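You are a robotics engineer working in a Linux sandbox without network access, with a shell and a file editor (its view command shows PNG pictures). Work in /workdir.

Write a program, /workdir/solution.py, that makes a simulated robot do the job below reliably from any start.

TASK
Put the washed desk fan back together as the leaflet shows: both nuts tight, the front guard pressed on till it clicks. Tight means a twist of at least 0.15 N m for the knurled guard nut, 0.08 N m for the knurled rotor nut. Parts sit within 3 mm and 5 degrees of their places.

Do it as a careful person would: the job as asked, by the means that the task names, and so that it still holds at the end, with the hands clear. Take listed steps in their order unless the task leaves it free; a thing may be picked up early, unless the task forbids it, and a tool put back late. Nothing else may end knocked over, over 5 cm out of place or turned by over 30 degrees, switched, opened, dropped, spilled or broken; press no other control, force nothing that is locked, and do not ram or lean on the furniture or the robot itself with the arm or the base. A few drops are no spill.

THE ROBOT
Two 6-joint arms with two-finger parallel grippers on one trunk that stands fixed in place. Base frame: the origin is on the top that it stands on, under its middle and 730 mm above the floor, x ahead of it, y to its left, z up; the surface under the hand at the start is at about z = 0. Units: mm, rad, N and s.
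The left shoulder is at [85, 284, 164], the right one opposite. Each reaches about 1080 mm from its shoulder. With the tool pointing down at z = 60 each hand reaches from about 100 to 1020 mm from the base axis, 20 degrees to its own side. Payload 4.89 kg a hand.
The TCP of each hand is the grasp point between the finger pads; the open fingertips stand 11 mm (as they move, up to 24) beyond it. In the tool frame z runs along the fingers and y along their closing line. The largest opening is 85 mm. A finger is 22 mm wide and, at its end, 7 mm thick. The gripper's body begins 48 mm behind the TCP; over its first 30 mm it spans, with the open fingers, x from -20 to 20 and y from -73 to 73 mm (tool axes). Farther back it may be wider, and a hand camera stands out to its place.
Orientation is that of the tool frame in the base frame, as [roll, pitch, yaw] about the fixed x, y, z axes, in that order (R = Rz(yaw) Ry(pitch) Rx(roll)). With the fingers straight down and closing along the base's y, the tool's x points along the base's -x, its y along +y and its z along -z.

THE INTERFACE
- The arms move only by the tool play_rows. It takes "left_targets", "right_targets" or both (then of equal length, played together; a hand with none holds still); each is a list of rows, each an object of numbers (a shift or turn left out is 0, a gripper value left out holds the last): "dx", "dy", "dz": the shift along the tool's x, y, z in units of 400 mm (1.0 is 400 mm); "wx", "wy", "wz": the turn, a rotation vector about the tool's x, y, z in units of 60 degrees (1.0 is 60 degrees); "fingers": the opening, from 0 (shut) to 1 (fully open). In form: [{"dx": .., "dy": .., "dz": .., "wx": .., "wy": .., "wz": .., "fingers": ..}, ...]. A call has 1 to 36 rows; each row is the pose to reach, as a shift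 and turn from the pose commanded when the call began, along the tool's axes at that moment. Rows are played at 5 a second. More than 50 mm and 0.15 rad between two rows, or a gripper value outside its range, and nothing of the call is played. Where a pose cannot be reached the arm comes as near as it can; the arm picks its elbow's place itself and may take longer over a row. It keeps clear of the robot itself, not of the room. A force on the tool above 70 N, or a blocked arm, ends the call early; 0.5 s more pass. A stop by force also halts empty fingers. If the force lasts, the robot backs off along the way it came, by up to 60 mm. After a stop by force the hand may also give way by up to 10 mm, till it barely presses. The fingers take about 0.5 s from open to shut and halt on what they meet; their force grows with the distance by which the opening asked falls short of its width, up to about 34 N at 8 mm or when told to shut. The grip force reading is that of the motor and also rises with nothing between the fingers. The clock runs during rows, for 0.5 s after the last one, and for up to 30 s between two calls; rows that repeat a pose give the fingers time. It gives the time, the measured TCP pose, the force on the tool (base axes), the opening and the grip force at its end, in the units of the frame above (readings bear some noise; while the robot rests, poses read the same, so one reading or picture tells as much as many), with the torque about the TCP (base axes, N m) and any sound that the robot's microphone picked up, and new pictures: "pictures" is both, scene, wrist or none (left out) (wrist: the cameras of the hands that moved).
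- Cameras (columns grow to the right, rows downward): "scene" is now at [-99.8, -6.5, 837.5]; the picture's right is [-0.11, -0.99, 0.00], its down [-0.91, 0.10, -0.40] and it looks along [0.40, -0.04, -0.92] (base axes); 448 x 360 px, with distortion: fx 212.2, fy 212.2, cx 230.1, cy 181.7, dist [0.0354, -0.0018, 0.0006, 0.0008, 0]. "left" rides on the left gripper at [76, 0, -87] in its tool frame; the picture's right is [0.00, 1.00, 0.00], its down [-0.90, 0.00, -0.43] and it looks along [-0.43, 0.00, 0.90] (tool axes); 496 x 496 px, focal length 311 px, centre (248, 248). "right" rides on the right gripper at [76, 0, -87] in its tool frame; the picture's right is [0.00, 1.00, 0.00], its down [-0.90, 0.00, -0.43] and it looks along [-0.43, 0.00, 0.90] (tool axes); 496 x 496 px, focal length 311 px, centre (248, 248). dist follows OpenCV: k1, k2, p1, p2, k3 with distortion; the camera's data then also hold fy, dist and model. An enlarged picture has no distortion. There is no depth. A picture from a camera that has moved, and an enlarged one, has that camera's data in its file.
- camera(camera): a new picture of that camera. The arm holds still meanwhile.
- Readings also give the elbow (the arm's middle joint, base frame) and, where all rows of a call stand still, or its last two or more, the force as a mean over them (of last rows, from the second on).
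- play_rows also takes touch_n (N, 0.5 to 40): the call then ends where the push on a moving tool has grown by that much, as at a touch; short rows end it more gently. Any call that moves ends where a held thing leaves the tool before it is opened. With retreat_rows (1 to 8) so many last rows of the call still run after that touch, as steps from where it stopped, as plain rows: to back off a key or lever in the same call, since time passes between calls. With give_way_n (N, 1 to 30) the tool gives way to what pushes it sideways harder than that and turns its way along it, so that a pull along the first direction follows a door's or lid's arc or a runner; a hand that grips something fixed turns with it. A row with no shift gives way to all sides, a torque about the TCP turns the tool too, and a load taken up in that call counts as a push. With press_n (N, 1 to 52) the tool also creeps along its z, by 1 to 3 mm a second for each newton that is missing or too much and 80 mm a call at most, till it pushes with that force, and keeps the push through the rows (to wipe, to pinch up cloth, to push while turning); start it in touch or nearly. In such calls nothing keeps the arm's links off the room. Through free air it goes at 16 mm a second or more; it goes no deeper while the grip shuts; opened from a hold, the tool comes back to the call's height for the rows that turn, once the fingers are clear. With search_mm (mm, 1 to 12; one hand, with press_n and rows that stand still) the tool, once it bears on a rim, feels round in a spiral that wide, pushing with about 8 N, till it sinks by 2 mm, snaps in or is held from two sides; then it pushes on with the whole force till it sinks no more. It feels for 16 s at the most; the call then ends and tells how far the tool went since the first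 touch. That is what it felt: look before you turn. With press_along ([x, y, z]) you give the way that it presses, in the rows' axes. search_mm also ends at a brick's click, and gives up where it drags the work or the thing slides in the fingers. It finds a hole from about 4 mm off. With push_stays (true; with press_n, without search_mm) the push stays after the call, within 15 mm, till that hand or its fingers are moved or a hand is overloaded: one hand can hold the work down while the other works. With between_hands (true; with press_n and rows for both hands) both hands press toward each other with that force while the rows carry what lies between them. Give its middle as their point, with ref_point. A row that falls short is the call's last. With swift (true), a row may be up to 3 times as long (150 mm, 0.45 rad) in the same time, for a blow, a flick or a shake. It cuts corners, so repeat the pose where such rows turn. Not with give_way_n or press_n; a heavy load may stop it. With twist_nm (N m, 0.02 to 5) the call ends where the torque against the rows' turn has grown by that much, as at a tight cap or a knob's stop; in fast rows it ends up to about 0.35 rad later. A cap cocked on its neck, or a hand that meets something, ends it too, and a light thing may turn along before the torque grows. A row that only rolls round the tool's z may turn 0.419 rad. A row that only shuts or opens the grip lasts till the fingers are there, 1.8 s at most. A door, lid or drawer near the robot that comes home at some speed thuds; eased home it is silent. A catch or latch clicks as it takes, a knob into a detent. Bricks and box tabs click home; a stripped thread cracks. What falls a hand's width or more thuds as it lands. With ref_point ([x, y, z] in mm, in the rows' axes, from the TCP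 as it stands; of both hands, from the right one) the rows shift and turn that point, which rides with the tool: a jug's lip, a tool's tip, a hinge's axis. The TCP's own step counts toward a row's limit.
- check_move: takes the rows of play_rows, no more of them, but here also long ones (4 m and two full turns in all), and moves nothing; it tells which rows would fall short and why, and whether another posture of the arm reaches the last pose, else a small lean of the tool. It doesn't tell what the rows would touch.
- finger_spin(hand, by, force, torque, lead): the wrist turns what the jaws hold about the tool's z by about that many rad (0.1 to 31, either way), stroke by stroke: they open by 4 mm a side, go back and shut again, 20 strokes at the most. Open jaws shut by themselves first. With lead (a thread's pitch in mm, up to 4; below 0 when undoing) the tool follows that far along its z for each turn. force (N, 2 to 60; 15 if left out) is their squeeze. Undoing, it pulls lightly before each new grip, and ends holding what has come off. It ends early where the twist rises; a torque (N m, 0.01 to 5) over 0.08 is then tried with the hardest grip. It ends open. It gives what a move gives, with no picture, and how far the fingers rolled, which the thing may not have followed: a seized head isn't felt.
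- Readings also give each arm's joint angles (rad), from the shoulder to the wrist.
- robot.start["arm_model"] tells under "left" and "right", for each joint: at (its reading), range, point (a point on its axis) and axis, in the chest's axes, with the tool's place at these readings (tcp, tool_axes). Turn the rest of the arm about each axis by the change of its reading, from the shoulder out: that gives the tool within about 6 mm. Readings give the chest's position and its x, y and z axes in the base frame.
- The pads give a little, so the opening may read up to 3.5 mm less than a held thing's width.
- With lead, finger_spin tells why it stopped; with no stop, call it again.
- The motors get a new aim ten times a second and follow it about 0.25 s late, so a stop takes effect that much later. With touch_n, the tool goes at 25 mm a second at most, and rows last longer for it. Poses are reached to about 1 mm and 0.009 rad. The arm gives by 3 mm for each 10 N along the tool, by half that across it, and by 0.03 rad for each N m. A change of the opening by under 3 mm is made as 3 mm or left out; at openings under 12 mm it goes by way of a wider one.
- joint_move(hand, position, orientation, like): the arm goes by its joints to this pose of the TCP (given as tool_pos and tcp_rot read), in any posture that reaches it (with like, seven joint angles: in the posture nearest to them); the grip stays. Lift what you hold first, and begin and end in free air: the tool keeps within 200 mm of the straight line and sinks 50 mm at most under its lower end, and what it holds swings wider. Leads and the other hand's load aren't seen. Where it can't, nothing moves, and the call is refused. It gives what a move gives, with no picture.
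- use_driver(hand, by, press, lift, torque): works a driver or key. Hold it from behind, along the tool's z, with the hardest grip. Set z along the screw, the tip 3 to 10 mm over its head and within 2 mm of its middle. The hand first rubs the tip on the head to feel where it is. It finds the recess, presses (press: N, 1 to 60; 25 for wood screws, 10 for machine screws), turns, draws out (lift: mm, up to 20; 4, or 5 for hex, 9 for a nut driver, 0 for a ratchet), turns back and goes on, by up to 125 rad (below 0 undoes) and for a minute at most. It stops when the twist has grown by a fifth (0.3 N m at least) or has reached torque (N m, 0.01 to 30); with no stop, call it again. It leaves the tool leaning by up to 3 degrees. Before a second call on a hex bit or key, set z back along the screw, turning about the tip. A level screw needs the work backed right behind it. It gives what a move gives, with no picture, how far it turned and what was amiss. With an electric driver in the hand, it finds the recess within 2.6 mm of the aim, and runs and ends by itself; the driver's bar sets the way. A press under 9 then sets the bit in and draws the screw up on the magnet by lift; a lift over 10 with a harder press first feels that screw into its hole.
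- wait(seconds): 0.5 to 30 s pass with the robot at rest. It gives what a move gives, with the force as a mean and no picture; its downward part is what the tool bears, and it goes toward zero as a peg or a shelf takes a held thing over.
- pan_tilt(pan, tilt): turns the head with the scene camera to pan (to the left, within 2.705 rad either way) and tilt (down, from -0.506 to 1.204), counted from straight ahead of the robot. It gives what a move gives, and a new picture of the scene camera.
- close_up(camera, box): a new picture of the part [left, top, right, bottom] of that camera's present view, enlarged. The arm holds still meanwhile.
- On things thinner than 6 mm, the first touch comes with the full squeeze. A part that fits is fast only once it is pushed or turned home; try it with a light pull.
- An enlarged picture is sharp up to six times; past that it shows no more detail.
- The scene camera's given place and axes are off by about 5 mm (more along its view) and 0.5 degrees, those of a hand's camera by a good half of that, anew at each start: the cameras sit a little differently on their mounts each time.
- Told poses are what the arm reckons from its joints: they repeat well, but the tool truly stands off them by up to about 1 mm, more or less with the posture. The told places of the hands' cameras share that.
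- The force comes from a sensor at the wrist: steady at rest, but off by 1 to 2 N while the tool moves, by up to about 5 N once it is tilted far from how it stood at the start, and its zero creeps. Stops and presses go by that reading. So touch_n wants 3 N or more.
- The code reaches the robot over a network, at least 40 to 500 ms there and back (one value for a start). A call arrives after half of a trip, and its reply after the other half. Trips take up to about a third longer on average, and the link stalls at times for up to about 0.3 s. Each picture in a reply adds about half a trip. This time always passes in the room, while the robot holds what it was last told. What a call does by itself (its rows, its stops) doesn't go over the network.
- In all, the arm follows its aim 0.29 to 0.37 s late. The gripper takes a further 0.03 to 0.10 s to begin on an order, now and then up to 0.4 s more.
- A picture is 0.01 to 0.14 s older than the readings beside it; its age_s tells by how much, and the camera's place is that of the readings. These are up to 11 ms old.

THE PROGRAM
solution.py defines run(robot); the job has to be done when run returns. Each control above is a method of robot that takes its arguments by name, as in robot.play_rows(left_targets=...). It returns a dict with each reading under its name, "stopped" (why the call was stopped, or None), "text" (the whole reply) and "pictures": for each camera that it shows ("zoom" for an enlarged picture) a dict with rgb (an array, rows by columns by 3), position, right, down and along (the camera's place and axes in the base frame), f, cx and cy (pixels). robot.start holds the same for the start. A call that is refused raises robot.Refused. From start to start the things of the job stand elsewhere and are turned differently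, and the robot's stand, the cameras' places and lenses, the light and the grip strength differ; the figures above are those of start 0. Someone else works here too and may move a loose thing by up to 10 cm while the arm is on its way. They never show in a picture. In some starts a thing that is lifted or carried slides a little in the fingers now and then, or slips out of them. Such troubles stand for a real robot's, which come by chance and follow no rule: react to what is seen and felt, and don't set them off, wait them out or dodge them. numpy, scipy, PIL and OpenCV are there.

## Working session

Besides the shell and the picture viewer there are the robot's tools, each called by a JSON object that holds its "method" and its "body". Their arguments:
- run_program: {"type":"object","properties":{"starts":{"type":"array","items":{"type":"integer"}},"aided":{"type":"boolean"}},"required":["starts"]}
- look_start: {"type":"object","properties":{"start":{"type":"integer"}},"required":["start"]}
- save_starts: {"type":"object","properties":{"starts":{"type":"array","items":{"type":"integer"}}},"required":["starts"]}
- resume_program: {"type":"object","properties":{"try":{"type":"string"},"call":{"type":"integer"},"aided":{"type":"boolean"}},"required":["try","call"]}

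Start 0 reads:
clock: 0.0
left_tool_pos: [504.0, 366.2, 354.9]
left_tcp_rot: [3.14, 0.0, -3.141]
left_force: [0.0, 0.0, 0.0]
left_torque: [0.0, 0.0, 0.0]
left_opening: 85.1
left_finger_force: 0.1
left_joint angles: [-0.183, -0.154, 0.0, 1.691, 1.538, 1.573, -0.183]
left_elbow: [-2.8, 400.9, 584.0]
right_tool_pos: [533.3, -174.4, 279.6]
right_tcp_rot: [-3.142, 0.0, 3.141]
right_force: [0.0, 0.0, 0.0]
right_torque: [0.0, 0.0, 0.0]
right_opening: 85.1
right_finger_force: 0.0
right_joint angles: [0.225, 0.07, 0.0, 1.67, 1.74, 1.571, 0.225]
right_elbow: [86.9, -407.0, 588.0]
chest position: [-0.1, 0.0, 164.0]
chest axes: [[1.0, 0.0, 0.0], [0.0, 1.0, 0.0], [0.0, 0.0, 1.0]]
head pan, tilt: [-0.108, 1.155]
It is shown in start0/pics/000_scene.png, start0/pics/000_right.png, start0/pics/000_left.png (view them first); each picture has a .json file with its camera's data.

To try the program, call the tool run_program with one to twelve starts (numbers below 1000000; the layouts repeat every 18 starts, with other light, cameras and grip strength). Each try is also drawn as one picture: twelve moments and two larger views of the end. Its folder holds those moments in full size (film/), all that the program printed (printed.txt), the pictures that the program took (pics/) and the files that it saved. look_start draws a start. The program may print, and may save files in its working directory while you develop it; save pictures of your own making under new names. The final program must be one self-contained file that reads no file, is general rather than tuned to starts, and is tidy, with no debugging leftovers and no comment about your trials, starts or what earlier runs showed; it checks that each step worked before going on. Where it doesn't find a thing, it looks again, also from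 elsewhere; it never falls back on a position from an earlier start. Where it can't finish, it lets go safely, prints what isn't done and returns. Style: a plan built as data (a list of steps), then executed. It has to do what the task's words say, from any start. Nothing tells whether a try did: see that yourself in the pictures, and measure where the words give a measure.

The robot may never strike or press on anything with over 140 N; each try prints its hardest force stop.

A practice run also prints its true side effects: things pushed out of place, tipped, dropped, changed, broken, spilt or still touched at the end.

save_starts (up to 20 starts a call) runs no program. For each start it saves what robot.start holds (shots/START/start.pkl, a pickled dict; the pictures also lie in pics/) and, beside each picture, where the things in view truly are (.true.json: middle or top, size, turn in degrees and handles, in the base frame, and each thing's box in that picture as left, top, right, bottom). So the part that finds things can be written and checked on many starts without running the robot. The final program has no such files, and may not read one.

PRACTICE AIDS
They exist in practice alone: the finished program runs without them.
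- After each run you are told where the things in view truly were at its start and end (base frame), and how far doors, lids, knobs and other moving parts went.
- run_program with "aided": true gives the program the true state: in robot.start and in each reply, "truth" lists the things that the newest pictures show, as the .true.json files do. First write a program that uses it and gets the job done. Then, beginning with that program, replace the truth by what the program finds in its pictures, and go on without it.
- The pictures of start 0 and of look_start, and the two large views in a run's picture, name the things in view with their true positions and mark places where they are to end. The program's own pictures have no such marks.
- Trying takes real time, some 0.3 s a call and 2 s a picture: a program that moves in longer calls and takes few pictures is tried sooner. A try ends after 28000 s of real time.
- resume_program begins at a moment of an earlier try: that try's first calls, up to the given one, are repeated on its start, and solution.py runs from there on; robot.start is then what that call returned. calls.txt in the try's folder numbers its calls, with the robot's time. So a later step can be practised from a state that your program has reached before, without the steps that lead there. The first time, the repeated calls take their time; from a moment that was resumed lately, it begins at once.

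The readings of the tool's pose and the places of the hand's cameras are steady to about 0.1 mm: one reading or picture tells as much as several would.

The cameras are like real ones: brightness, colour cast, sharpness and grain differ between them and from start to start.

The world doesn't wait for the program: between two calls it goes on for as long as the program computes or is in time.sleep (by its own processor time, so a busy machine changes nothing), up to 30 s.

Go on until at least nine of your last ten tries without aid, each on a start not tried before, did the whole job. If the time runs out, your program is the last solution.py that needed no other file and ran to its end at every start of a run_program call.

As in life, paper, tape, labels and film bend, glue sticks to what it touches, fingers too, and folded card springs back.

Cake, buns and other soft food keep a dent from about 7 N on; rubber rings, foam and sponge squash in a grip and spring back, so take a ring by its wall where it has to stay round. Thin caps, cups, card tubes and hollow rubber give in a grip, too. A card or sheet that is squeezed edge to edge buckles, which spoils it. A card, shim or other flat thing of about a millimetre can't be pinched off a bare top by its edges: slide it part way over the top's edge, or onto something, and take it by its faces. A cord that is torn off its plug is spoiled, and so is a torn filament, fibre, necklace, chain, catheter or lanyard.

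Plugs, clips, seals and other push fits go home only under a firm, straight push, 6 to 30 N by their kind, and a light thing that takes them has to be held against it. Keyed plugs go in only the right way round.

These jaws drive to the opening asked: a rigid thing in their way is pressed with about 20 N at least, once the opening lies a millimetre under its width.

```bash
cd /workdir; ls -laR . | head -50; cat start0/pics/*.json; nproc; free -g; python3 -V
```

```text
.:
total 16
drwxr-xr-x  4 agent agent 4096 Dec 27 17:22 .
drwxr-xr-x 22 root  root  4096 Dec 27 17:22 ..
drwxr-xr-x  2 agent agent 4096 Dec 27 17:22 pics
drwxr-xr-x  3 agent agent 4096 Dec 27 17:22 start0

./pics:
total 8
drwxr-xr-x 2 agent agent 4096 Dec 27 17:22 .
drwxr-xr-x 4 agent agent 4096 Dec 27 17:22 ..

./start0:
total 12
drwxr-xr-x 3 agent agent 4096 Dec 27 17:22 .
drwxr-xr-x 4 agent agent 4096 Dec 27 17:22 ..
drwxr-xr-x 2 agent agent 4096 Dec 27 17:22 pics

./start0/pics:
total 860
drwxr-xr-x 2 agent agent   4096 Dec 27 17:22 .
drwxr-xr-x 3 agent agent   4096 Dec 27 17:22 ..
-rw-r--r-- 1 agent agent    192 Jan  1  1970 000_left.json
-rw-r--r-- 1 agent agent 322465 Jan  1  1970 000_left.png
-rw-r--r-- 1 agent agent    193 Jan  1  1970 000_right.json
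-rw-r--r-- 1 agent agent 266846 Jan  1  1970 000_right.png
-rw-r--r-- 1 agent agent    272 Jan  1  1970 000_scene.json
-rw-r--r-- 1 agent agent 262697 Jan  1  1970 000_scene.png
{"position": [427.3, 365.7, 441.2], "right": [-0.0008, 1.0, 0.0002], "down": [0.9031, 0.0006, 0.4297], "along": [0.4297, 0.0006, -0.9031], "f": 310.7, "cx": 248.0, "cy": 248.0, "age_s": 0.091}{"position": [457.2, -174.2, 366.8], "right": [-0.0004, 1.0, -0.0011], "down": [0.903, 0.0009, 0.4296], "along": [0.4296, -0.0008, -0.903], "f": 310.7, "cx": 248.0, "cy": 248.0, "age_s": 0.114}{"position": [-99.8, -6.5, 837.5], "right": [-0.1072, -0.9942, 0.0], "down": [-0.9098, 0.0981, -0.4033], "along": [0.401, -0.0432, -0.9151], "f": 212.2, "cx": 230.1, "cy": 181.7, "fy": 212.2, "dist": [0.0354, -0.0018, 0.0006, 0.0008, 0], "model": "radial", "age_s": 0.119}2
               total        used        free      shared  buff/cache   available
Mem:               3           0           3           0           0           3
Swap:              0           0           0
Python 3.13.15
```

View /workdir/start0/pics/000_scene.png

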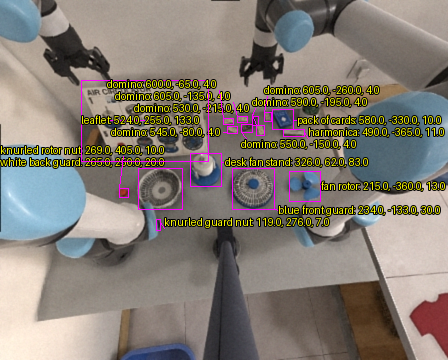

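View /workdir/start0/pics/000_right.png

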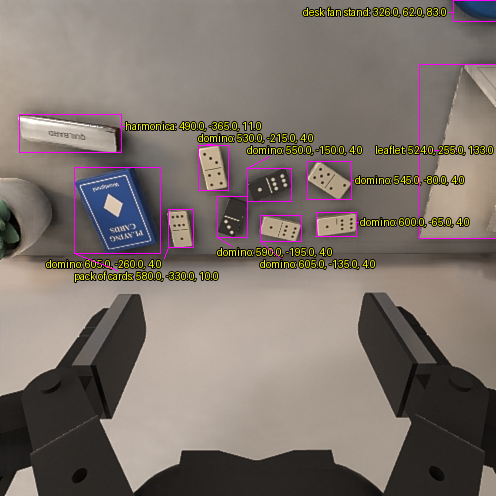

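View /workdir/start0/pics/000_left.png

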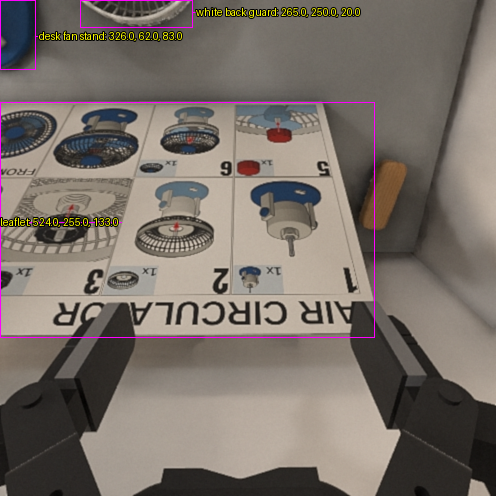

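{"method": "save_starts", "body": {"starts": [0,1,2,3,4,5,6,7,8,9,10,11,12,13,14,15,16,17]}}

```text
shots/0: start.pkl, pics/000_scene.true.json, pics/000_right.true.json, pics/000_left.true.json
shots/1: start.pkl, pics/000_scene.true.json, pics/000_right.true.json, pics/000_left.true.json
shots/2: start.pkl, pics/000_scene.true.json, pics/000_right.true.json, pics/000_left.true.json
shots/3: start.pkl, pics/000_scene.true.json, pics/000_right.true.json, pics/000_left.true.json
shots/4: start.pkl, pics/000_scene.true.json, pics/000_right.true.json, pics/000_left.true.json
shots/5: start.pkl, pics/000_scene.true.json, pics/000_right.true.json, pics/000_left.true.json
shots/6: start.pkl, pics/000_scene.true.json, pics/000_right.true.json, pics/000_left.true.json
shots/7: start.pkl, pics/000_scene.true.json, pics/000_right.true.json, pics/000_left.true.json
shots/8: start.pkl, pics/000_scene.true.json, pics/000_right.true.json, pics/000_left.true.json
shots/9: start.pkl, pics/000_scene.true.json, pics/000_right.true.json, pics/000_left.true.json
shots/10: start.pkl, pics/000_scene.true.json, pics/000_right.true.json, pics/000_left.true.json
shots/11: start.pkl, pics/000_scene.true.json, pics/000_right.true.json, pics/000_left.true.json
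shots/12: start.pkl, pics/000_scene.true.json, pics/000_right.true.json, pics/000_left.true.json
shots/13: start.pkl, pics/000_scene.true.json, pics/000_right.true.json, pics/000_left.true.json
shots/14: start.pkl, pics/000_scene.true.json, pics/000_right.true.json, pics/000_left.true.json
shots/15: start.pkl, pics/000_scene.true.json, pics/000_right.true.json, pics/000_left.true.json
shots/16: start.pkl, pics/000_scene.true.json, pics/000_right.true.json, pics/000_left.true.json
shots/17: start.pkl, pics/000_scene.true.json, pics/000_right.true.json, pics/000_left.true.json
```

{"method": "look_start", "body": {"start": 1}}

```text
clock: 0.0
left_tool_pos: [487.7, 556.9, 286.2]
left_tcp_rot: [3.142, 0.0, -3.139]
left_force: [0.0, 0.0, 0.0]
left_torque: [0.0, 0.0, 0.0]
left_opening: 85.1
left_finger_force: 0.1
left_joint angles: [-0.614, -0.14, 0.0, 1.855, 1.716, 1.571, -0.613]
left_elbow: [15.9, 380.2, 584.9]
right_tool_pos: [387.8, 15.0, 351.4]
right_tcp_rot: [-3.141, 0.0, 3.141]
right_force: [0.0, 0.0, 0.0]
right_torque: [0.0, 0.0, 0.0]
right_opening: 85.1
right_finger_force: 0.0
right_joint angles: [0.675, 0.086, 0.0, 1.471, 1.555, 1.571, 0.675]
right_elbow: [84.0, -391.9, 588.0]
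chest position: [-0.1, 0.1, 164.1]
chest axes: [[1.0, 0.0, 0.0], [0.0, 1.0, 0.0], [0.0, 0.0, 1.0]]
head pan, tilt: [0.147, 1.189]
pictures: runs/002_start1/pics/000_scene.png, runs/002_start1/pics/000_right.png, runs/002_start1/pics/000_left.png
```

```bash
cd /workdir; cat shots/0/pics/000_scene.true.json; echo; python3 -c "
import pickle
s=pickle.load(open('shots/0/start.pkl','rb'))
for k,v in s.items():
    if k=='pictures': print({c:{a:(b.shape if hasattr(b,'shape') else b) for a,b in p.items()} for c,p in v.items()})
    else: print(k,repr(v))
"; pip list 2>/dev/null
```

```text
{"time_s": 0.0, "things": [{"name": "desk fan stand", "centre": [326.0, 62.0, 83.0], "size": [130.0, 130.0, 165.0], "yaw": 120.0, "tilt": 0, "foot_top_z": [0.0, 165.0], "box": [190, 153, 221, 186]}, {"name": "white back guard", "centre": [265.0, 250.0, 20.0], "size": [171.0, 171.0, 40.0], "yaw": -90.0, "tilt": 0, "foot_top_z": [0.0, 40.0], "box": [138, 168, 182, 209]}, {"name": "fan rotor", "centre": [215.0, -360.0, 13.0], "size": [126.0, 137.0, 26.0], "yaw": -164.0, "tilt": 0, "foot_top_z": [0.0, 26.0], "box": [289, 171, 320, 201]}, {"name": "knurled guard nut", "centre": [119.0, 276.0, 7.0], "size": [48.0, 48.0, 13.0], "yaw": -124.0, "tilt": 0, "foot_top_z": [0.0, 13.0], "box": [156, 219, 160, 230]}, {"name": "knurled rotor nut", "centre": [269.0, 405.0, 10.0], "size": [32.0, 32.0, 20.0], "yaw": 94.0, "tilt": 0, "foot_top_z": [0.0, 20.0], "box": [119, 188, 128, 197]}, {"name": "blue front guard", "centre": [234.0, -133.0, 30.0], "size": [180.0, 180.0, 59.0], "yaw": -90.0, "tilt": 0, "foot_top_z": [0.0, 59.0], "box": [232, 168, 274, 209]}, {"name": "domino", "centre": [550.0, -150.0, 4.0], "size": [48.0, 24.0, 8.0], "yaw": -69.0, "tilt": 0, "foot_top_z": [0.0, 8.0], "box": [241, 124, 252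, 132]}, {"name": "domino", "centre": [530.0, -215.0, 4.0], "size": [48.0, 24.0, 8.0], "yaw": 10.0, "tilt": 0, "foot_top_z": [0.0, 8.0], "box": [256, 125, 264, 135]}, {"name": "domino", "centre": [590.0, -195.0, 4.0], "size": [48.0, 24.0, 8.0], "yaw": -20.0, "tilt": 0, "foot_top_z": [0.0, 8.0], "box": [252, 116, 258, 125]}, {"name": "domino", "centre": [605.0, -135.0, 4.0], "size": [48.0, 24.0, 8.0], "yaw": -104.0, "tilt": 0, "foot_top_z": [0.0, 8.0], "box": [237, 116, 247, 122]}, {"name": "domino", "centre": [545.0, -80.0, 4.0], "size": [48.0, 24.0, 8.0], "yaw": -122.0, "tilt": 0, "foot_top_z": [0.0, 8.0], "box": [227, 126, 237, 133]}, {"name": "leaflet", "centre": [524.0, 255.0, 133.0], "size": [420.0, 193.0, 265.0], "yaw": -90.0, "tilt": 0, "foot_top_z": [0.0, 265.0], "box": [81, 80, 208, 161]}, {"name": "domino", "centre": [605.0, -260.0, 4.0], "size": [48.0, 24.0, 8.0], "yaw": 5.0, "tilt": 0, "foot_top_z": [0.0, 8.0], "box": [264, 112, 271, 121]}, {"name": "domino", "centre": [600.0, -65.0, 4.0], "size": [48.0, 24.0, 8.0], "yaw": -82.0, "tilt": 0, "foot_top_z": [0.0, 8.0], "box": [223, 118, 233, 124]}, {"name": "pack of cards", "centre": [580.0, -330.0, 10.0], "size": [66.0, 92.0, 19.0], "yaw": -78.0, "tilt": 0, "foot_top_z": [0.0, 19.0], "box": [272, 109, 293, 129]}, {"name": "harmonica", "centre": [490.0, -365.0, 11.0], "size": [102.0, 28.0, 21.0], "yaw": -98.0, "tilt": 0, "foot_top_z": [0.0, 21.0], "box": [283, 129, 304, 136]}]}
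stopped None
text 'clock: 0.0\nleft_tool_pos: [504.0, 366.2, 354.9]\nleft_tcp_rot: [3.14, 0.0, -3.141]\nleft_force: [0.0, 0.0, 0.0]\nleft_torque: [0.0, 0.0, 0.0]\nleft_opening: 85.1\nleft_finger_force: 0.1\nleft_joint angles: [-0.183, -0.154, 0.0, 1.691, 1.538, 1.573, -0.183]\nleft_elbow: [-2.8, 400.9, 584.0]\nright_tool_pos: [533.3, -174.4, 279.6]\nright_tcp_rot: [-3.142, 0.0, 3.141]\nright_force: [0.0, 0.0, 0.0]\nright_torque: [0.0, 0.0, 0.0]\nright_opening: 85.1\nright_finger_force: 0.0\nright_joint angles: [0.225, 0.07, 0.0, 1.67, 1.74, 1.571, 0.225]\nright_elbow: [86.9, -407.0, 588.0]\nchest position: [-0.1, 0.0, 164.0]\nchest axes: [[1.0, 0.0, 0.0], [0.0, 1.0, 0.0], [0.0, 0.0, 1.0]]\nhead pan, tilt: [-0.108, 1.155]'
clock 0.0
left_tool_pos [504.0, 366.2, 354.9]
left_tcp_rot [3.14, 0.0, -3.141]
left_force [0.0, 0.0, 0.0]
left_torque [0.0, 0.0, 0.0]
left_opening 85.1
left_finger_force 0.1
left_joint angles [-0.183, -0.154, 0.0, 1.691, 1.538, 1.573, -0.183]
left_elbow [-2.8, 400.9, 584.0]
right_tool_pos [533.3, -174.4, 279.6]
right_tcp_rot [-3.142, 0.0, 3.141]
right_force [0.0, 0.0, 0.0]
right_torque [0.0, 0.0, 0.0]
right_opening 85.1
right_finger_force 0.0
right_joint angles [0.225, 0.07, 0.0, 1.67, 1.74, 1.571, 0.225]
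right_elbow [86.9, -407.0, 588.0]
chest position [-0.1, 0.0, 164.0]
chest axes [[1.0, 0.0, 0.0], [0.0, 1.0, 0.0], [0.0, 0.0, 1.0]]
head pan, tilt [-0.108, 1.155]
{'scene': {'position': (3,), 'right': (3,), 'down': (3,), 'along': (3,), 'f': 212.2, 'cx': 230.1, 'cy': 181.7, 'fy': 212.2, 'dist': (5,), 'model': 'radial', 'age_s': 0.119, 'rgb': (360, 448, 3)}, 'right': {'position': (3,), 'right': (3,), 'down': (3,), 'along': (3,), 'f': 310.7, 'cx': 248.0, 'cy': 248.0, 'age_s': 0.114, 'rgb': (496, 496, 3)}, 'left': {'position': (3,), 'right': (3,), 'down': (3,), 'along': (3,), 'f': 310.7, 'cx': 248.0, 'cy': 248.0, 'age_s': 0.091, 'rgb': (496, 496, 3)}}
arm_model {'left': {'at': [-0.18309, -0.15376, 0.0, 1.69157, 1.53833, 1.57184, -0.18274], 'range': [[-2.96706, 2.96706], [-1.65806, 1.95477], [0.0, 0.0], [0.03491, 2.86234], [-1.15192, 4.76475], [-2.96706, 2.96706], [-3.05433, 3.05433]], 'point': [[60.0, 420.0, 0.0], [85.1, 284.3, 0.0], [85.1, 284.3, 0.0], [-2.7, 401.3, 420.0], [382.5, 472.6, 432.9], [405.6, 347.7, 432.9], [504.0, 366.0, 333.0]], 'axis': [[0.0, 0.0, -1.0], [-0.1821, 0.9833, 0.0], [0.0, 0.0, 0.0], [-0.1821, 0.9833, 0.0], [0.1821, -0.9833, 0.0], [0.9833, 0.1821, 0.0005], [-0.0003, -0.0011, 1.0]], 'slides': [False, False, False, False, False, False, False], 'tcp': [504.0, 366.2, 191.0], 'tool_axes': [[-1.0, -0.0004, -0.0003], [-0.0004, 1.0, 0.0011], [0.0003, 0.0011, -1.0]]}, 'right': {'at': [0.22462, 0.06999, 0.0, 1.6708, 1.74097, 1.57062, 0.22497], 'range': [[-2.96706, 2.96706], [-1.65806, 1.95477], [0.0, 0.0], [0.03491, 2.86234], [-1.15192, 4.76475], [-2.96706, 2.96706], [-3.05433, 3.05433]], 'point': [[60.0, -420.0, 0.0], [29.3, -285.5, 0.0], [29.3, -285.5, 0.0], [87.4, -406.6, 424.0], [464.1, -320.5, 357.6], [435.8, -196.7, 357.6], [533.3, -174.4, 257.6]], 'axis':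 [[0.0, 0.0, 1.0], [-0.2228, 0.9749, 0.0], [0.0, 0.0, 0.0], [-0.2228, 0.9749, 0.0], [0.2228, -0.9749, 0.0], [-0.9749, -0.2228, -0.0001], [0.0, 0.0001, -1.0]], 'slides': [False, False, False, False, False, False, False], 'tcp': [533.3, -174.4, 115.6], 'tool_axes': [[-1.0, 0.0003, 0.0], [0.0003, 1.0, 0.0001], [0.0, 0.0001, -1.0]]}}
```

View /workdir/runs/002_start1/pics/000_scene.png

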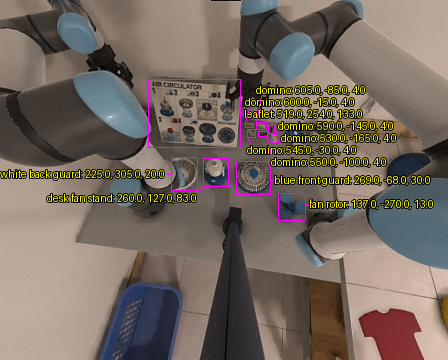

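```bash
cd /workdir; cat > tab.py <<'E'
import json,pickle,glob
for s in range(18):
    T={}
    for c in ['scene','left','right']:
        for t in json.load(open(f'shots/{s}/pics/000_{c}.true.json'))['things']:
            T[t['name']]=t
    st=pickle.load(open(f'shots/{s}/start.pkl','rb'))
    print('---',s,st['left_tool_pos'],st['right_tool_pos'],st['head pan, tilt'],st['pictures']['scene']['position'],st['pictures']['scene']['f'],st['pictures']['left']['f'])
    for n,t in T.items():
        if n!='domino': print('   ',n,t['centre'],t['size'],t['yaw'],t['tilt'],{k:v for k,v in t.items() if k not in('name','centre','size','yaw','tilt','foot_top_z','box')})
E
python3 tab.py
python3 -c "
from PIL import Image
import pickle,numpy as np
ims=[pickle.load(open(f'shots/{s}/start.pkl','rb'))['pictures']['scene']['rgb'] for s in range(18)]
for k in range(2):
    Image.fromarray(np.vstack([np.hstack(ims[k*9+r*3:k*9+r*3+3]) for r in range(3)])).save(f'pics/sc{k}.png')
"
```

```text
--- 0 [504.0, 366.2, 354.9] [533.3, -174.4, 279.6] [-0.108, 1.155] [-99.8  -6.5 837.5] 212.2 310.7
    desk fan stand [326.0, 62.0, 83.0] [130.0, 130.0, 165.0] 120.0 0 {}
    white back guard [265.0, 250.0, 20.0] [171.0, 171.0, 40.0] -90.0 0 {}
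    fan rotor [215.0, -360.0, 13.0] [126.0, 137.0, 26.0] -164.0 0 {}
    knurled guard nut [119.0, 276.0, 7.0] [48.0, 48.0, 13.0] -124.0 0 {}
    knurled rotor nut [269.0, 405.0, 10.0] [32.0, 32.0, 20.0] 94.0 0 {}
    blue front guard [234.0, -133.0, 30.0] [180.0, 180.0, 59.0] -90.0 0 {}
    leaflet [524.0, 255.0, 133.0] [420.0, 193.0, 265.0] -90.0 0 {}
    pack of cards [580.0, -330.0, 10.0] [66.0, 92.0, 19.0] -78.0 0 {}
    harmonica [490.0, -365.0, 11.0] [102.0, 28.0, 21.0] -98.0 0 {}
--- 1 [487.7, 556.9, 286.2] [387.8, 15.0, 351.4] [0.147, 1.189] [-102.6    8.5  835.5] 173.4 310.7
    desk fan stand [260.0, 127.0, 83.0] [130.0, 130.0, 165.0] -93.0 0 {}
    white back guard [225.0, 305.0, 20.0] [171.0, 171.0, 40.0] -84.0 0 {}
    fan rotor [137.0, -270.0, 13.0] [126.0, 137.0, 26.0] -94.0 0 {}
    blue front guard [269.0, -68.0, 30.0] [180.0, 180.0, 59.0] -96.0 0 {}
    nail brush [545.0, 605.0, 17.0] [95.0, 36.0, 34.0] -10.0 0 {}
    leaflet [519.0, 254.0, 133.0] [420.0, 193.0, 265.0] -86.0 0 {}
--- 2 [630.2, 367.9, 304.7] [551.7, -101.3, 277.8] [0.03, 1.063] [-92.7   1.9 843.4] 164.2 310.7
    desk fan stand [323.0, 64.0, 83.0] [130.0, 130.0, 165.0] -90.0 0 {}
    white back guard [290.0, 245.0, 20.0] [171.0, 171.0, 40.0] -87.0 0 {}
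    fan rotor [382.0, -373.0, 13.0] [126.0, 137.0, 26.0] -24.0 0 {}
    knurled rotor nut [370.0, 433.0, 10.0] [32.0, 32.0, 20.0] -60.0 0 {}
    blue front guard [328.0, -142.0, 30.0] [180.0, 180.0, 59.0] -114.0 0 {}
    leaflet [525.0, 265.0, 133.0] [420.0, 193.0, 265.0] -89.0 0 {}
    nail brush [595.0, 555.0, 17.0] [95.0, 36.0, 34.0] -10.0 0 {}
    pack of cards [630.0, -330.0, 10.0] [66.0, 92.0, 19.0] -78.0 0 {}
    harmonica [540.0, -365.0, 11.0] [102.0, 28.0, 21.0] -98.0 0 {}
--- 3 [569.9, 310.5, 329.3] [524.0, -200.5, 292.7] [-0.094, 1.176] [-101.2   -5.5  836.3] 194.5 310.7
    desk fan stand [215.0, 7.0, 83.0] [130.0, 130.0, 165.0] -88.0 0 {}
    white back guard [272.0, 208.0, 20.0] [171.0, 171.0, 40.0] -90.0 0 {}
    fan rotor [214.0, -400.0, 13.0] [126.0, 137.0, 26.0] -101.0 0 {}
    knurled guard nut [112.0, 230.0, 7.0] [48.0, 48.0, 13.0] -118.0 0 {}
    knurled rotor nut [293.0, 381.0, 10.0] [32.0, 32.0, 20.0] -19.0 0 {}
    blue front guard [307.0, -182.0, 30.0] [180.0, 180.0, 59.0] -90.0 0 {}
    leaflet [485.0, 160.0, 133.0] [420.0, 193.0, 265.0] -92.0 0 {}
    pack of cards [580.0, -380.0, 10.0] [66.0, 92.0, 19.0] -78.0 0 {}
    harmonica [490.0, -415.0, 11.0] [102.0, 28.0, 21.0] -98.0 0 {}
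--- 4 [550.1, 111.2, 308.8] [491.6, -405.1, 333.5] [-0.185, 1.183] [-102.5  -10.8  835.9] 171.1 310.7
    desk fan stand [209.0, -51.0, 83.0] [130.0, 130.0, 165.0] 174.0 0 {}
    white back guard [195.0, 150.0, 20.0] [171.0, 171.0, 40.0] -75.0 0 {}
    fan rotor [224.0, -460.0, 13.0] [126.0, 137.0, 26.0] -41.0 0 {}
    knurled guard nut [250.0, 327.0, 7.0] [48.0, 48.0, 13.0] -81.0 0 {}
    knurled rotor nut [361.0, 295.0, 10.0] [32.0, 32.0, 20.0] -147.0 0 {}
    blue front guard [260.0, -248.0, 30.0] [180.0, 180.0, 59.0] -87.0 0 {}
    leaflet [506.0, 199.0, 133.0] [420.0, 193.0, 265.0] -90.0 0 {}
    harmonica [490.0, -465.0, 11.0] [102.0, 28.0, 21.0] -98.0 0 {}
    pack of cards [580.0, -430.0, 10.0] [66.0, 92.0, 19.0] -78.0 0 {}
    succulent [575.0, -550.0, 53.0] [84.0, 84.0, 105.0] -90.0 0 {}
    stand fan plug [649.0, -740.0, 190.0] [36.0, 40.0, 43.0] -90.0 90 {}
--- 5 [534.6, 171.6, 309.7] [529.8, -183.6, 384.7] [0.075, 1.073] [-93.6   5.1 842.7] 169.2 310.7
    desk fan stand [470.0, -84.0, 83.0] [130.0, 130.0, 165.0] -178.0 0 {}
    white back guard [318.0, 296.0, 20.0] [171.0, 171.0, 40.0] -79.0 0 {}
    fan rotor [396.0, -298.0, 13.0] [126.0, 137.0, 26.0] -72.0 0 {}
    knurled guard nut [297.0, 460.0, 7.0] [48.0, 48.0, 13.0] -88.0 0 {}
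    knurled rotor nut [390.0, 430.0, 10.0] [32.0, 32.0, 20.0] 9.0 0 {}
    blue front guard [234.0, -63.0, 30.0] [180.0, 180.0, 59.0] -72.0 0 {}
    leaflet [543.0, 344.0, 133.0] [420.0, 193.0, 265.0] -88.0 0 {}
    harmonica [540.0, -315.0, 11.0] [102.0, 28.0, 21.0] -98.0 0 {}
    pack of cards [630.0, -280.0, 10.0] [66.0, 92.0, 19.0] -78.0 0 {}
--- 6 [553.8, 88.6, 379.5] [555.5, -347.9, 371.4] [-0.236, 1.119] [-98.4 -14.8 839.8] 176.9 310.7
    desk fan stand [233.0, -25.0, 83.0] [130.0, 130.0, 165.0] -87.0 0 {}
    white back guard [265.0, 150.0, 20.0] [171.0, 171.0, 40.0] -90.0 0 {}
    fan rotor [375.0, -505.0, 13.0] [126.0, 137.0, 26.0] 89.0 0 {}
    knurled guard nut [221.0, 308.0, 7.0] [48.0, 48.0, 13.0] 63.0 0 {}
    knurled rotor nut [300.0, 351.0, 10.0] [32.0, 32.0, 20.0] -90.0 0 {}
    blue front guard [292.0, -280.0, 30.0] [180.0, 180.0, 59.0] -91.0 0 {}
    leaflet [490.0, 172.0, 133.0] [420.0, 193.0, 265.0] -91.0 0 {}
    pack of cards [580.0, -430.0, 10.0] [66.0, 92.0, 19.0] -78.0 0 {}
    harmonica [490.0, -465.0, 11.0] [102.0, 28.0, 21.0] -98.0 0 {}
    succulent [575.0, -550.0, 53.0] [84.0, 84.0, 105.0] -90.0 0 {}
--- 7 [466.8, 390.6, 354.9] [464.7, -97.9, 370.9] [0.054, 1.122] [-97.    3.4 839.6] 211.8 310.7
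    desk fan stand [258.0, 107.0, 83.0] [130.0, 130.0, 165.0] -20.0 0 {}
    white back guard [265.0, 300.0, 20.0] [171.0, 171.0, 40.0] -90.0 0 {}
    fan rotor [352.0, -345.0, 13.0] [126.0, 137.0, 26.0] -30.0 0 {}
    knurled rotor nut [328.0, 458.0, 10.0] [32.0, 32.0, 20.0] -69.0 0 {}
    blue front guard [271.0, -109.0, 30.0] [180.0, 180.0, 59.0] -95.0 0 {}
    leaflet [484.0, 278.0, 133.0] [420.0, 193.0, 265.0] -84.0 0 {}
    nail brush [545.0, 605.0, 17.0] [95.0, 36.0, 34.0] -10.0 0 {}
    pack of cards [580.0, -280.0, 10.0] [66.0, 92.0, 19.0] -78.0 0 {}
    harmonica [490.0, -315.0, 11.0] [102.0, 28.0, 21.0] -98.0 0 {}
--- 8 [299.7, 598.8, 338.3] [558.9, -36.0, 309.0] [0.052, 1.147] [-98.8   3.2 838. ] 198.9 310.7
    desk fan stand [292.0, 114.0, 83.0] [130.0, 130.0, 165.0] -67.0 0 {}
    white back guard [265.0, 300.0, 20.0] [171.0, 171.0, 40.0] -90.0 0 {}
    fan rotor [213.0, -330.0, 13.0] [126.0, 137.0, 26.0] 24.0 0 {}
    knurled guard nut [185.0, 459.0, 7.0] [48.0, 48.0, 13.0] -139.0 0 {}
    knurled rotor nut [330.0, 425.0, 10.0] [32.0, 32.0, 20.0] -122.0 0 {}
    blue front guard [202.0, -99.0, 30.0] [180.0, 180.0, 59.0] -98.0 0 {}
    pack of cards [580.0, -280.0, 10.0] [66.0, 92.0, 19.0] -78.0 0 {}
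    nail brush [545.0, 605.0, 17.0] [95.0, 36.0, 34.0] -10.0 0 {}
    harmonica [490.0, -315.0, 11.0] [102.0, 28.0, 21.0] -98.0 0 {}
--- 9 [527.2, 192.0, 362.5] [579.4, -271.5, 362.2] [-0.04, 1.091] [-94.7  -2.7 841.5] 192.9 310.7
    desk fan stand [359.0, 13.0, 83.0] [130.0, 130.0, 165.0] -104.0 0 {}
    white back guard [341.0, 199.0, 20.0] [171.0, 171.0, 40.0] -89.0 0 {}
    fan rotor [426.0, -425.0, 13.0] [126.0, 137.0, 26.0] -80.0 0 {}
    knurled guard nut [181.0, 294.0, 7.0] [48.0, 48.0, 13.0] -95.0 0 {}
    knurled rotor nut [383.0, 398.0, 10.0] [32.0, 32.0, 20.0] 125.0 0 {}
    blue front guard [428.0, -197.0, 30.0] [180.0, 180.0, 59.0] -103.0 0 {}
    leaflet [625.0, 197.0, 133.0] [420.0, 193.0, 265.0] -88.0 0 {}
    harmonica [590.0, -415.0, 11.0] [102.0, 28.0, 21.0] -98.0 0 {}
    pack of cards [680.0, -380.0, 10.0] [66.0, 92.0, 19.0] -78.0 0 {}
--- 10 [510.5, 233.9, 278.2] [517.6, -215.9, 326.8] [-0.07, 1.166] [-100.4   -4.2  836.8] 175.4 310.7
    desk fan stand [208.0, 6.0, 83.0] [130.0, 130.0, 165.0] -20.0 0 {}
    white back guard [288.0, 207.0, 20.0] [171.0, 171.0, 40.0] -88.0 0 {}
    fan rotor [373.0, -414.0, 13.0] [126.0, 137.0, 26.0] -79.0 0 {}
    knurled rotor nut [332.0, 353.0, 10.0] [32.0, 32.0, 20.0] 40.0 0 {}
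    blue front guard [184.0, -204.0, 30.0] [180.0, 180.0, 59.0] -94.0 0 {}
    leaflet [511.0, 231.0, 133.0] [420.0, 193.0, 265.0] -84.0 0 {}
    pack of cards [580.0, -380.0, 10.0] [66.0, 92.0, 19.0] -78.0 0 {}
    harmonica [490.0, -415.0, 11.0] [102.0, 28.0, 21.0] -98.0 0 {}
    nail brush [545.0, 505.0, 17.0] [95.0, 36.0, 34.0] -10.0 0 {}
--- 11 [550.9, 350.1, 281.5] [536.4, -164.6, 341.3] [-0.007, 1.075] [-9.340e+01 -5.000e-01  8.427e+02] 187.6 310.7
    desk fan stand [256.0, 64.0, 83.0] [130.0, 130.0, 165.0] 177.0 0 {}
    white back guard [185.0, 237.0, 20.0] [171.0, 171.0, 40.0] -92.0 0 {}
    fan rotor [299.0, -370.0, 13.0] [126.0, 137.0, 26.0] 175.0 0 {}
    knurled rotor nut [267.0, 386.0, 10.0] [32.0, 32.0, 20.0] -75.0 0 {}
    blue front guard [172.0, -139.0, 30.0] [180.0, 180.0, 59.0] -99.0 0 {}
    leaflet [461.0, 255.0, 133.0] [420.0, 193.0, 265.0] -95.0 0 {}
    nail brush [495.0, 555.0, 17.0] [95.0, 36.0, 34.0] -10.0 0 {}
    pack of cards [530.0, -330.0, 10.0] [66.0, 92.0, 19.0] -78.0 0 {}
    harmonica [440.0, -365.0, 11.0] [102.0, 28.0, 21.0] -98.0 0 {}
--- 12 [637.0, 310.5, 338.7] [525.5, -196.6, 288.4] [-0.091, 1.084] [-94.3  -6.  842.1] 227.2 310.7
    desk fan stand [355.0, 61.0, 83.0] [130.0, 130.0, 165.0] -106.0 0 {}
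    white back guard [257.0, 256.0, 20.0] [171.0, 171.0, 40.0] -91.0 0 {}
    fan rotor [290.0, -368.0, 13.0] [126.0, 137.0, 26.0] 136.0 0 {}
    knurled guard nut [268.0, 391.0, 7.0] [48.0, 48.0, 13.0] -62.0 0 {}
    knurled rotor nut [378.0, 419.0, 10.0] [32.0, 32.0, 20.0] -68.0 0 {}
    blue front guard [300.0, -139.0, 30.0] [180.0, 180.0, 59.0] -85.0 0 {}
    leaflet [566.0, 242.0, 133.0] [420.0, 193.0, 265.0] -89.0 0 {}
    harmonica [540.0, -365.0, 11.0] [102.0, 28.0, 21.0] -98.0 0 {}
    pack of cards [630.0, -330.0, 10.0] [66.0, 92.0, 19.0] -78.0 0 {}
--- 13 [575.3, 318.1, 336.7] [527.7, -190.1, 346.9] [0.047, 1.127] [-97.4   3.  839.2] 224.7 310.7
    desk fan stand [315.0, 53.0, 83.0] [130.0, 130.0, 165.0] -79.0 0 {}
    white back guard [234.0, 263.0, 20.0] [171.0, 171.0, 40.0] -94.0 0 {}
    fan rotor [314.0, -345.0, 13.0] [126.0, 137.0, 26.0] -113.0 0 {}
    knurled guard nut [302.0, 404.0, 7.0] [48.0, 48.0, 13.0] 165.0 0 {}
    knurled rotor nut [392.0, 419.0, 10.0] [32.0, 32.0, 20.0] -78.0 0 {}
    blue front guard [279.0, -136.0, 30.0] [180.0, 180.0, 59.0] -1.0 0 {}
    leaflet [529.0, 274.0, 133.0] [420.0, 193.0, 265.0] -90.0 0 {}
    pack of cards [630.0, -330.0, 10.0] [66.0, 92.0, 19.0] -78.0 0 {}
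    harmonica [540.0, -365.0, 11.0] [102.0, 28.0, 21.0] -98.0 0 {}
--- 14 [272.5, 591.5, 365.9] [557.0, -65.3, 289.0] [0.059, 1.171] [-100.6    3.6  836.6] 221.1 310.7
    desk fan stand [290.0, 103.0, 83.0] [130.0, 130.0, 165.0] -84.0 0 {}
    white back guard [233.0, 303.0, 20.0] [171.0, 171.0, 40.0] -89.0 0 {}
    fan rotor [244.0, -348.0, 13.0] [126.0, 137.0, 26.0] -3.0 0 {}
    knurled guard nut [245.0, 432.0, 7.0] [48.0, 48.0, 13.0] 8.0 0 {}
    knurled rotor nut [329.0, 477.0, 10.0] [32.0, 32.0, 20.0] -122.0 0 {}
    blue front guard [184.0, -108.0, 30.0] [180.0, 180.0, 59.0] -72.0 0 {}
    pack of cards [580.0, -280.0, 10.0] [66.0, 92.0, 19.0] -78.0 0 {}
    harmonica [490.0, -315.0, 11.0] [102.0, 28.0, 21.0] -98.0 0 {}
    leaflet [504.0, 285.0, 133.0] [420.0, 193.0, 265.0] -94.0 0 {}
--- 15 [532.3, 178.5, 360.2] [498.4, -257.7, 356.2] [-0.094, 1.096] [-95.3  -6.1 841.3] 168.9 310.7
    desk fan stand [380.0, -6.0, 83.0] [130.0, 130.0, 165.0] -89.0 0 {}
    white back guard [335.0, 210.0, 20.0] [171.0, 171.0, 40.0] -92.0 0 {}
    fan rotor [341.0, -448.0, 13.0] [126.0, 137.0, 26.0] 180.0 0 {}
    knurled guard nut [198.0, 329.0, 7.0] [48.0, 48.0, 13.0] -61.0 0 {}
    knurled rotor nut [399.0, 378.0, 10.0] [32.0, 32.0, 20.0] -102.0 0 {}
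    blue front guard [363.0, -218.0, 30.0] [180.0, 180.0, 59.0] -103.0 0 {}
    leaflet [613.0, 216.0, 133.0] [420.0, 193.0, 265.0] -93.0 0 {}
    harmonica [590.0, -415.0, 11.0] [102.0, 28.0, 21.0] -98.0 0 {}
    pack of cards [680.0, -380.0, 10.0] [66.0, 92.0, 19.0] -78.0 0 {}
--- 16 [586.8, 246.6, 368.0] [524.7, -199.7, 294.4] [0.017, 1.082] [-94.    1.1 842.2] 200.3 310.7
    desk fan stand [328.0, 10.0, 83.0] [130.0, 130.0, 165.0] 81.0 0 {}
    white back guard [343.0, 206.0, 20.0] [171.0, 171.0, 40.0] -88.0 0 {}
    fan rotor [423.0, -383.0, 13.0] [126.0, 137.0, 26.0] 73.0 0 {}
    knurled guard nut [221.0, 347.0, 7.0] [48.0, 48.0, 13.0] -118.0 0 {}
    knurled rotor nut [440.0, 351.0, 10.0] [32.0, 32.0, 20.0] -82.0 0 {}
    blue front guard [318.0, -182.0, 30.0] [180.0, 180.0, 59.0] -83.0 0 {}
    leaflet [601.0, 184.0, 133.0] [420.0, 193.0, 265.0] -98.0 0 {}
    harmonica [590.0, -415.0, 11.0] [102.0, 28.0, 21.0] -98.0 0 {}
    pack of cards [680.0, -380.0, 10.0] [66.0, 92.0, 19.0] -78.0 0 {}
--- 17 [540.6, 150.9, 343.3] [524.8, -278.8, 299.2] [-0.096, 1.016] [-89.8  -6.7 846.7] 168.8 310.7
    desk fan stand [368.0, -11.0, 83.0] [130.0, 130.0, 165.0] 144.0 0 {}
    white back guard [360.0, 199.0, 20.0] [171.0, 171.0, 40.0] -82.0 0 {}
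    fan rotor [442.0, -453.0, 13.0] [126.0, 137.0, 26.0] -55.0 0 {}
    knurled guard nut [255.0, 343.0, 7.0] [48.0, 48.0, 13.0] -66.0 0 {}
    knurled rotor nut [417.0, 358.0, 10.0] [32.0, 32.0, 20.0] -48.0 0 {}
    blue front guard [440.0, -237.0, 30.0] [180.0, 180.0, 59.0] 86.0 0 {}
    leaflet [613.0, 140.0, 133.0] [420.0, 193.0, 265.0] -90.0 0 {}
    harmonica [590.0, -415.0, 11.0] [102.0, 28.0, 21.0] -98.0 0 {}
    pack of cards [680.0, -380.0, 10.0] [66.0, 92.0, 19.0] -78.0 0 {}
    succulent [675.0, -500.0, 53.0] [84.0, 84.0, 105.0] -90.0 0 {}
```

View /workdir/pics/sc0.png

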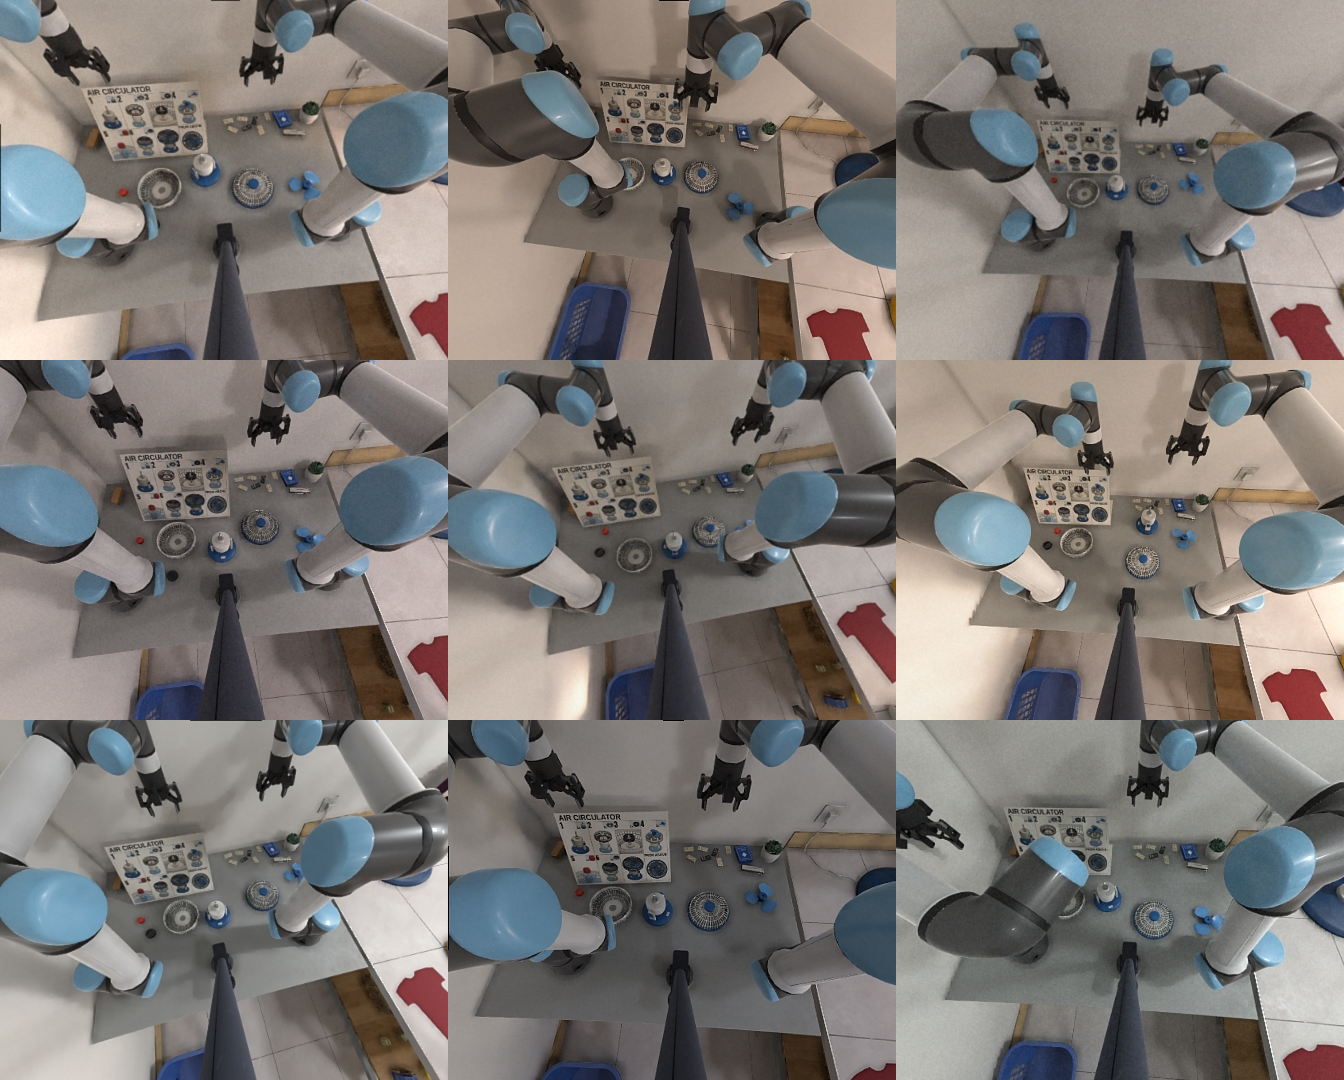

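View /workdir/pics/sc1.png

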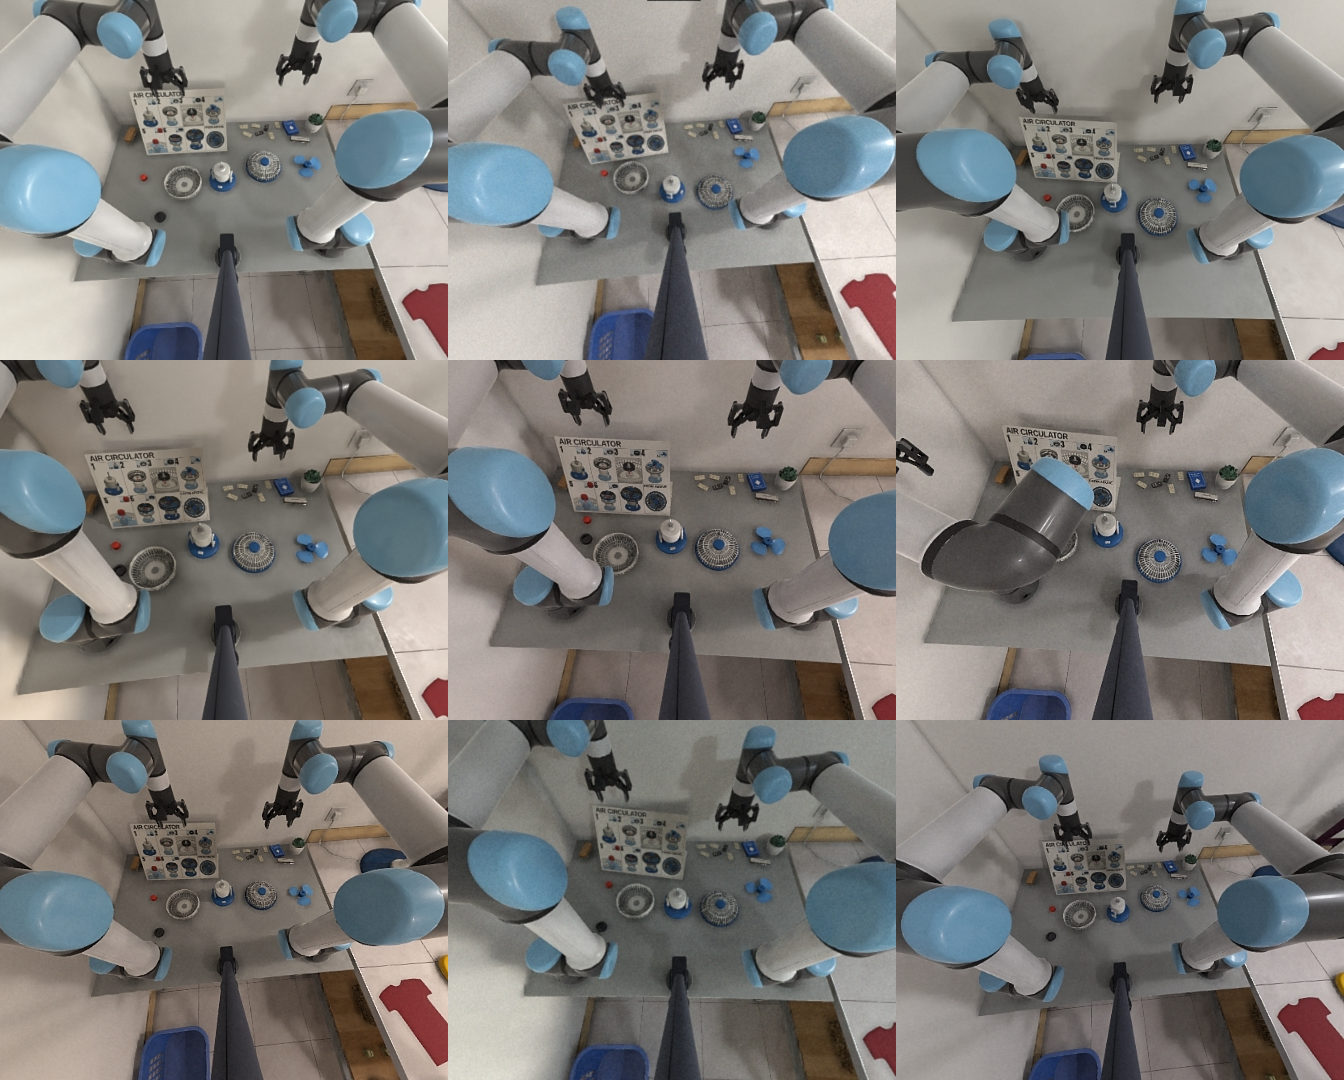

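```bash
cd /workdir; cat > solution.py <<'E'
import numpy as np
def run(robot):
    tr={t['name']:t for t in robot.start['truth']} if isinstance(robot.start['truth'],list) else robot.start['truth']
    print(robot.start['truth'])
    r=robot.close_up(camera='scene',box=[78,70,218,170]); print(r['text'], {k:v for k,v in r['pictures']['zoom'].items() if k!='rgb'}, r['pictures']['zoom']['rgb'].shape)
    for b in ([80,80,150,130],[140,80,210,130],[90,115,160,165],[145,110,215,160],[175,145,235,195],[130,160,190,215],[225,160,285,215],[280,160,330,210]):
        r=robot.close_up(camera='scene',box=b); print({k:v for k,v in r['pictures']['zoom'].items() if k!='rgb'}, r['pictures']['zoom']['rgb'].shape)
    for b in ([0,90,250,340],[130,90,380,340]):
        r=robot.close_up(camera='left',box=b); print({k:v for k,v in r['pictures']['zoom'].items() if k!='rgb'}, r['pictures']['zoom']['rgb'].shape)
E
```

```text
(no output)
```

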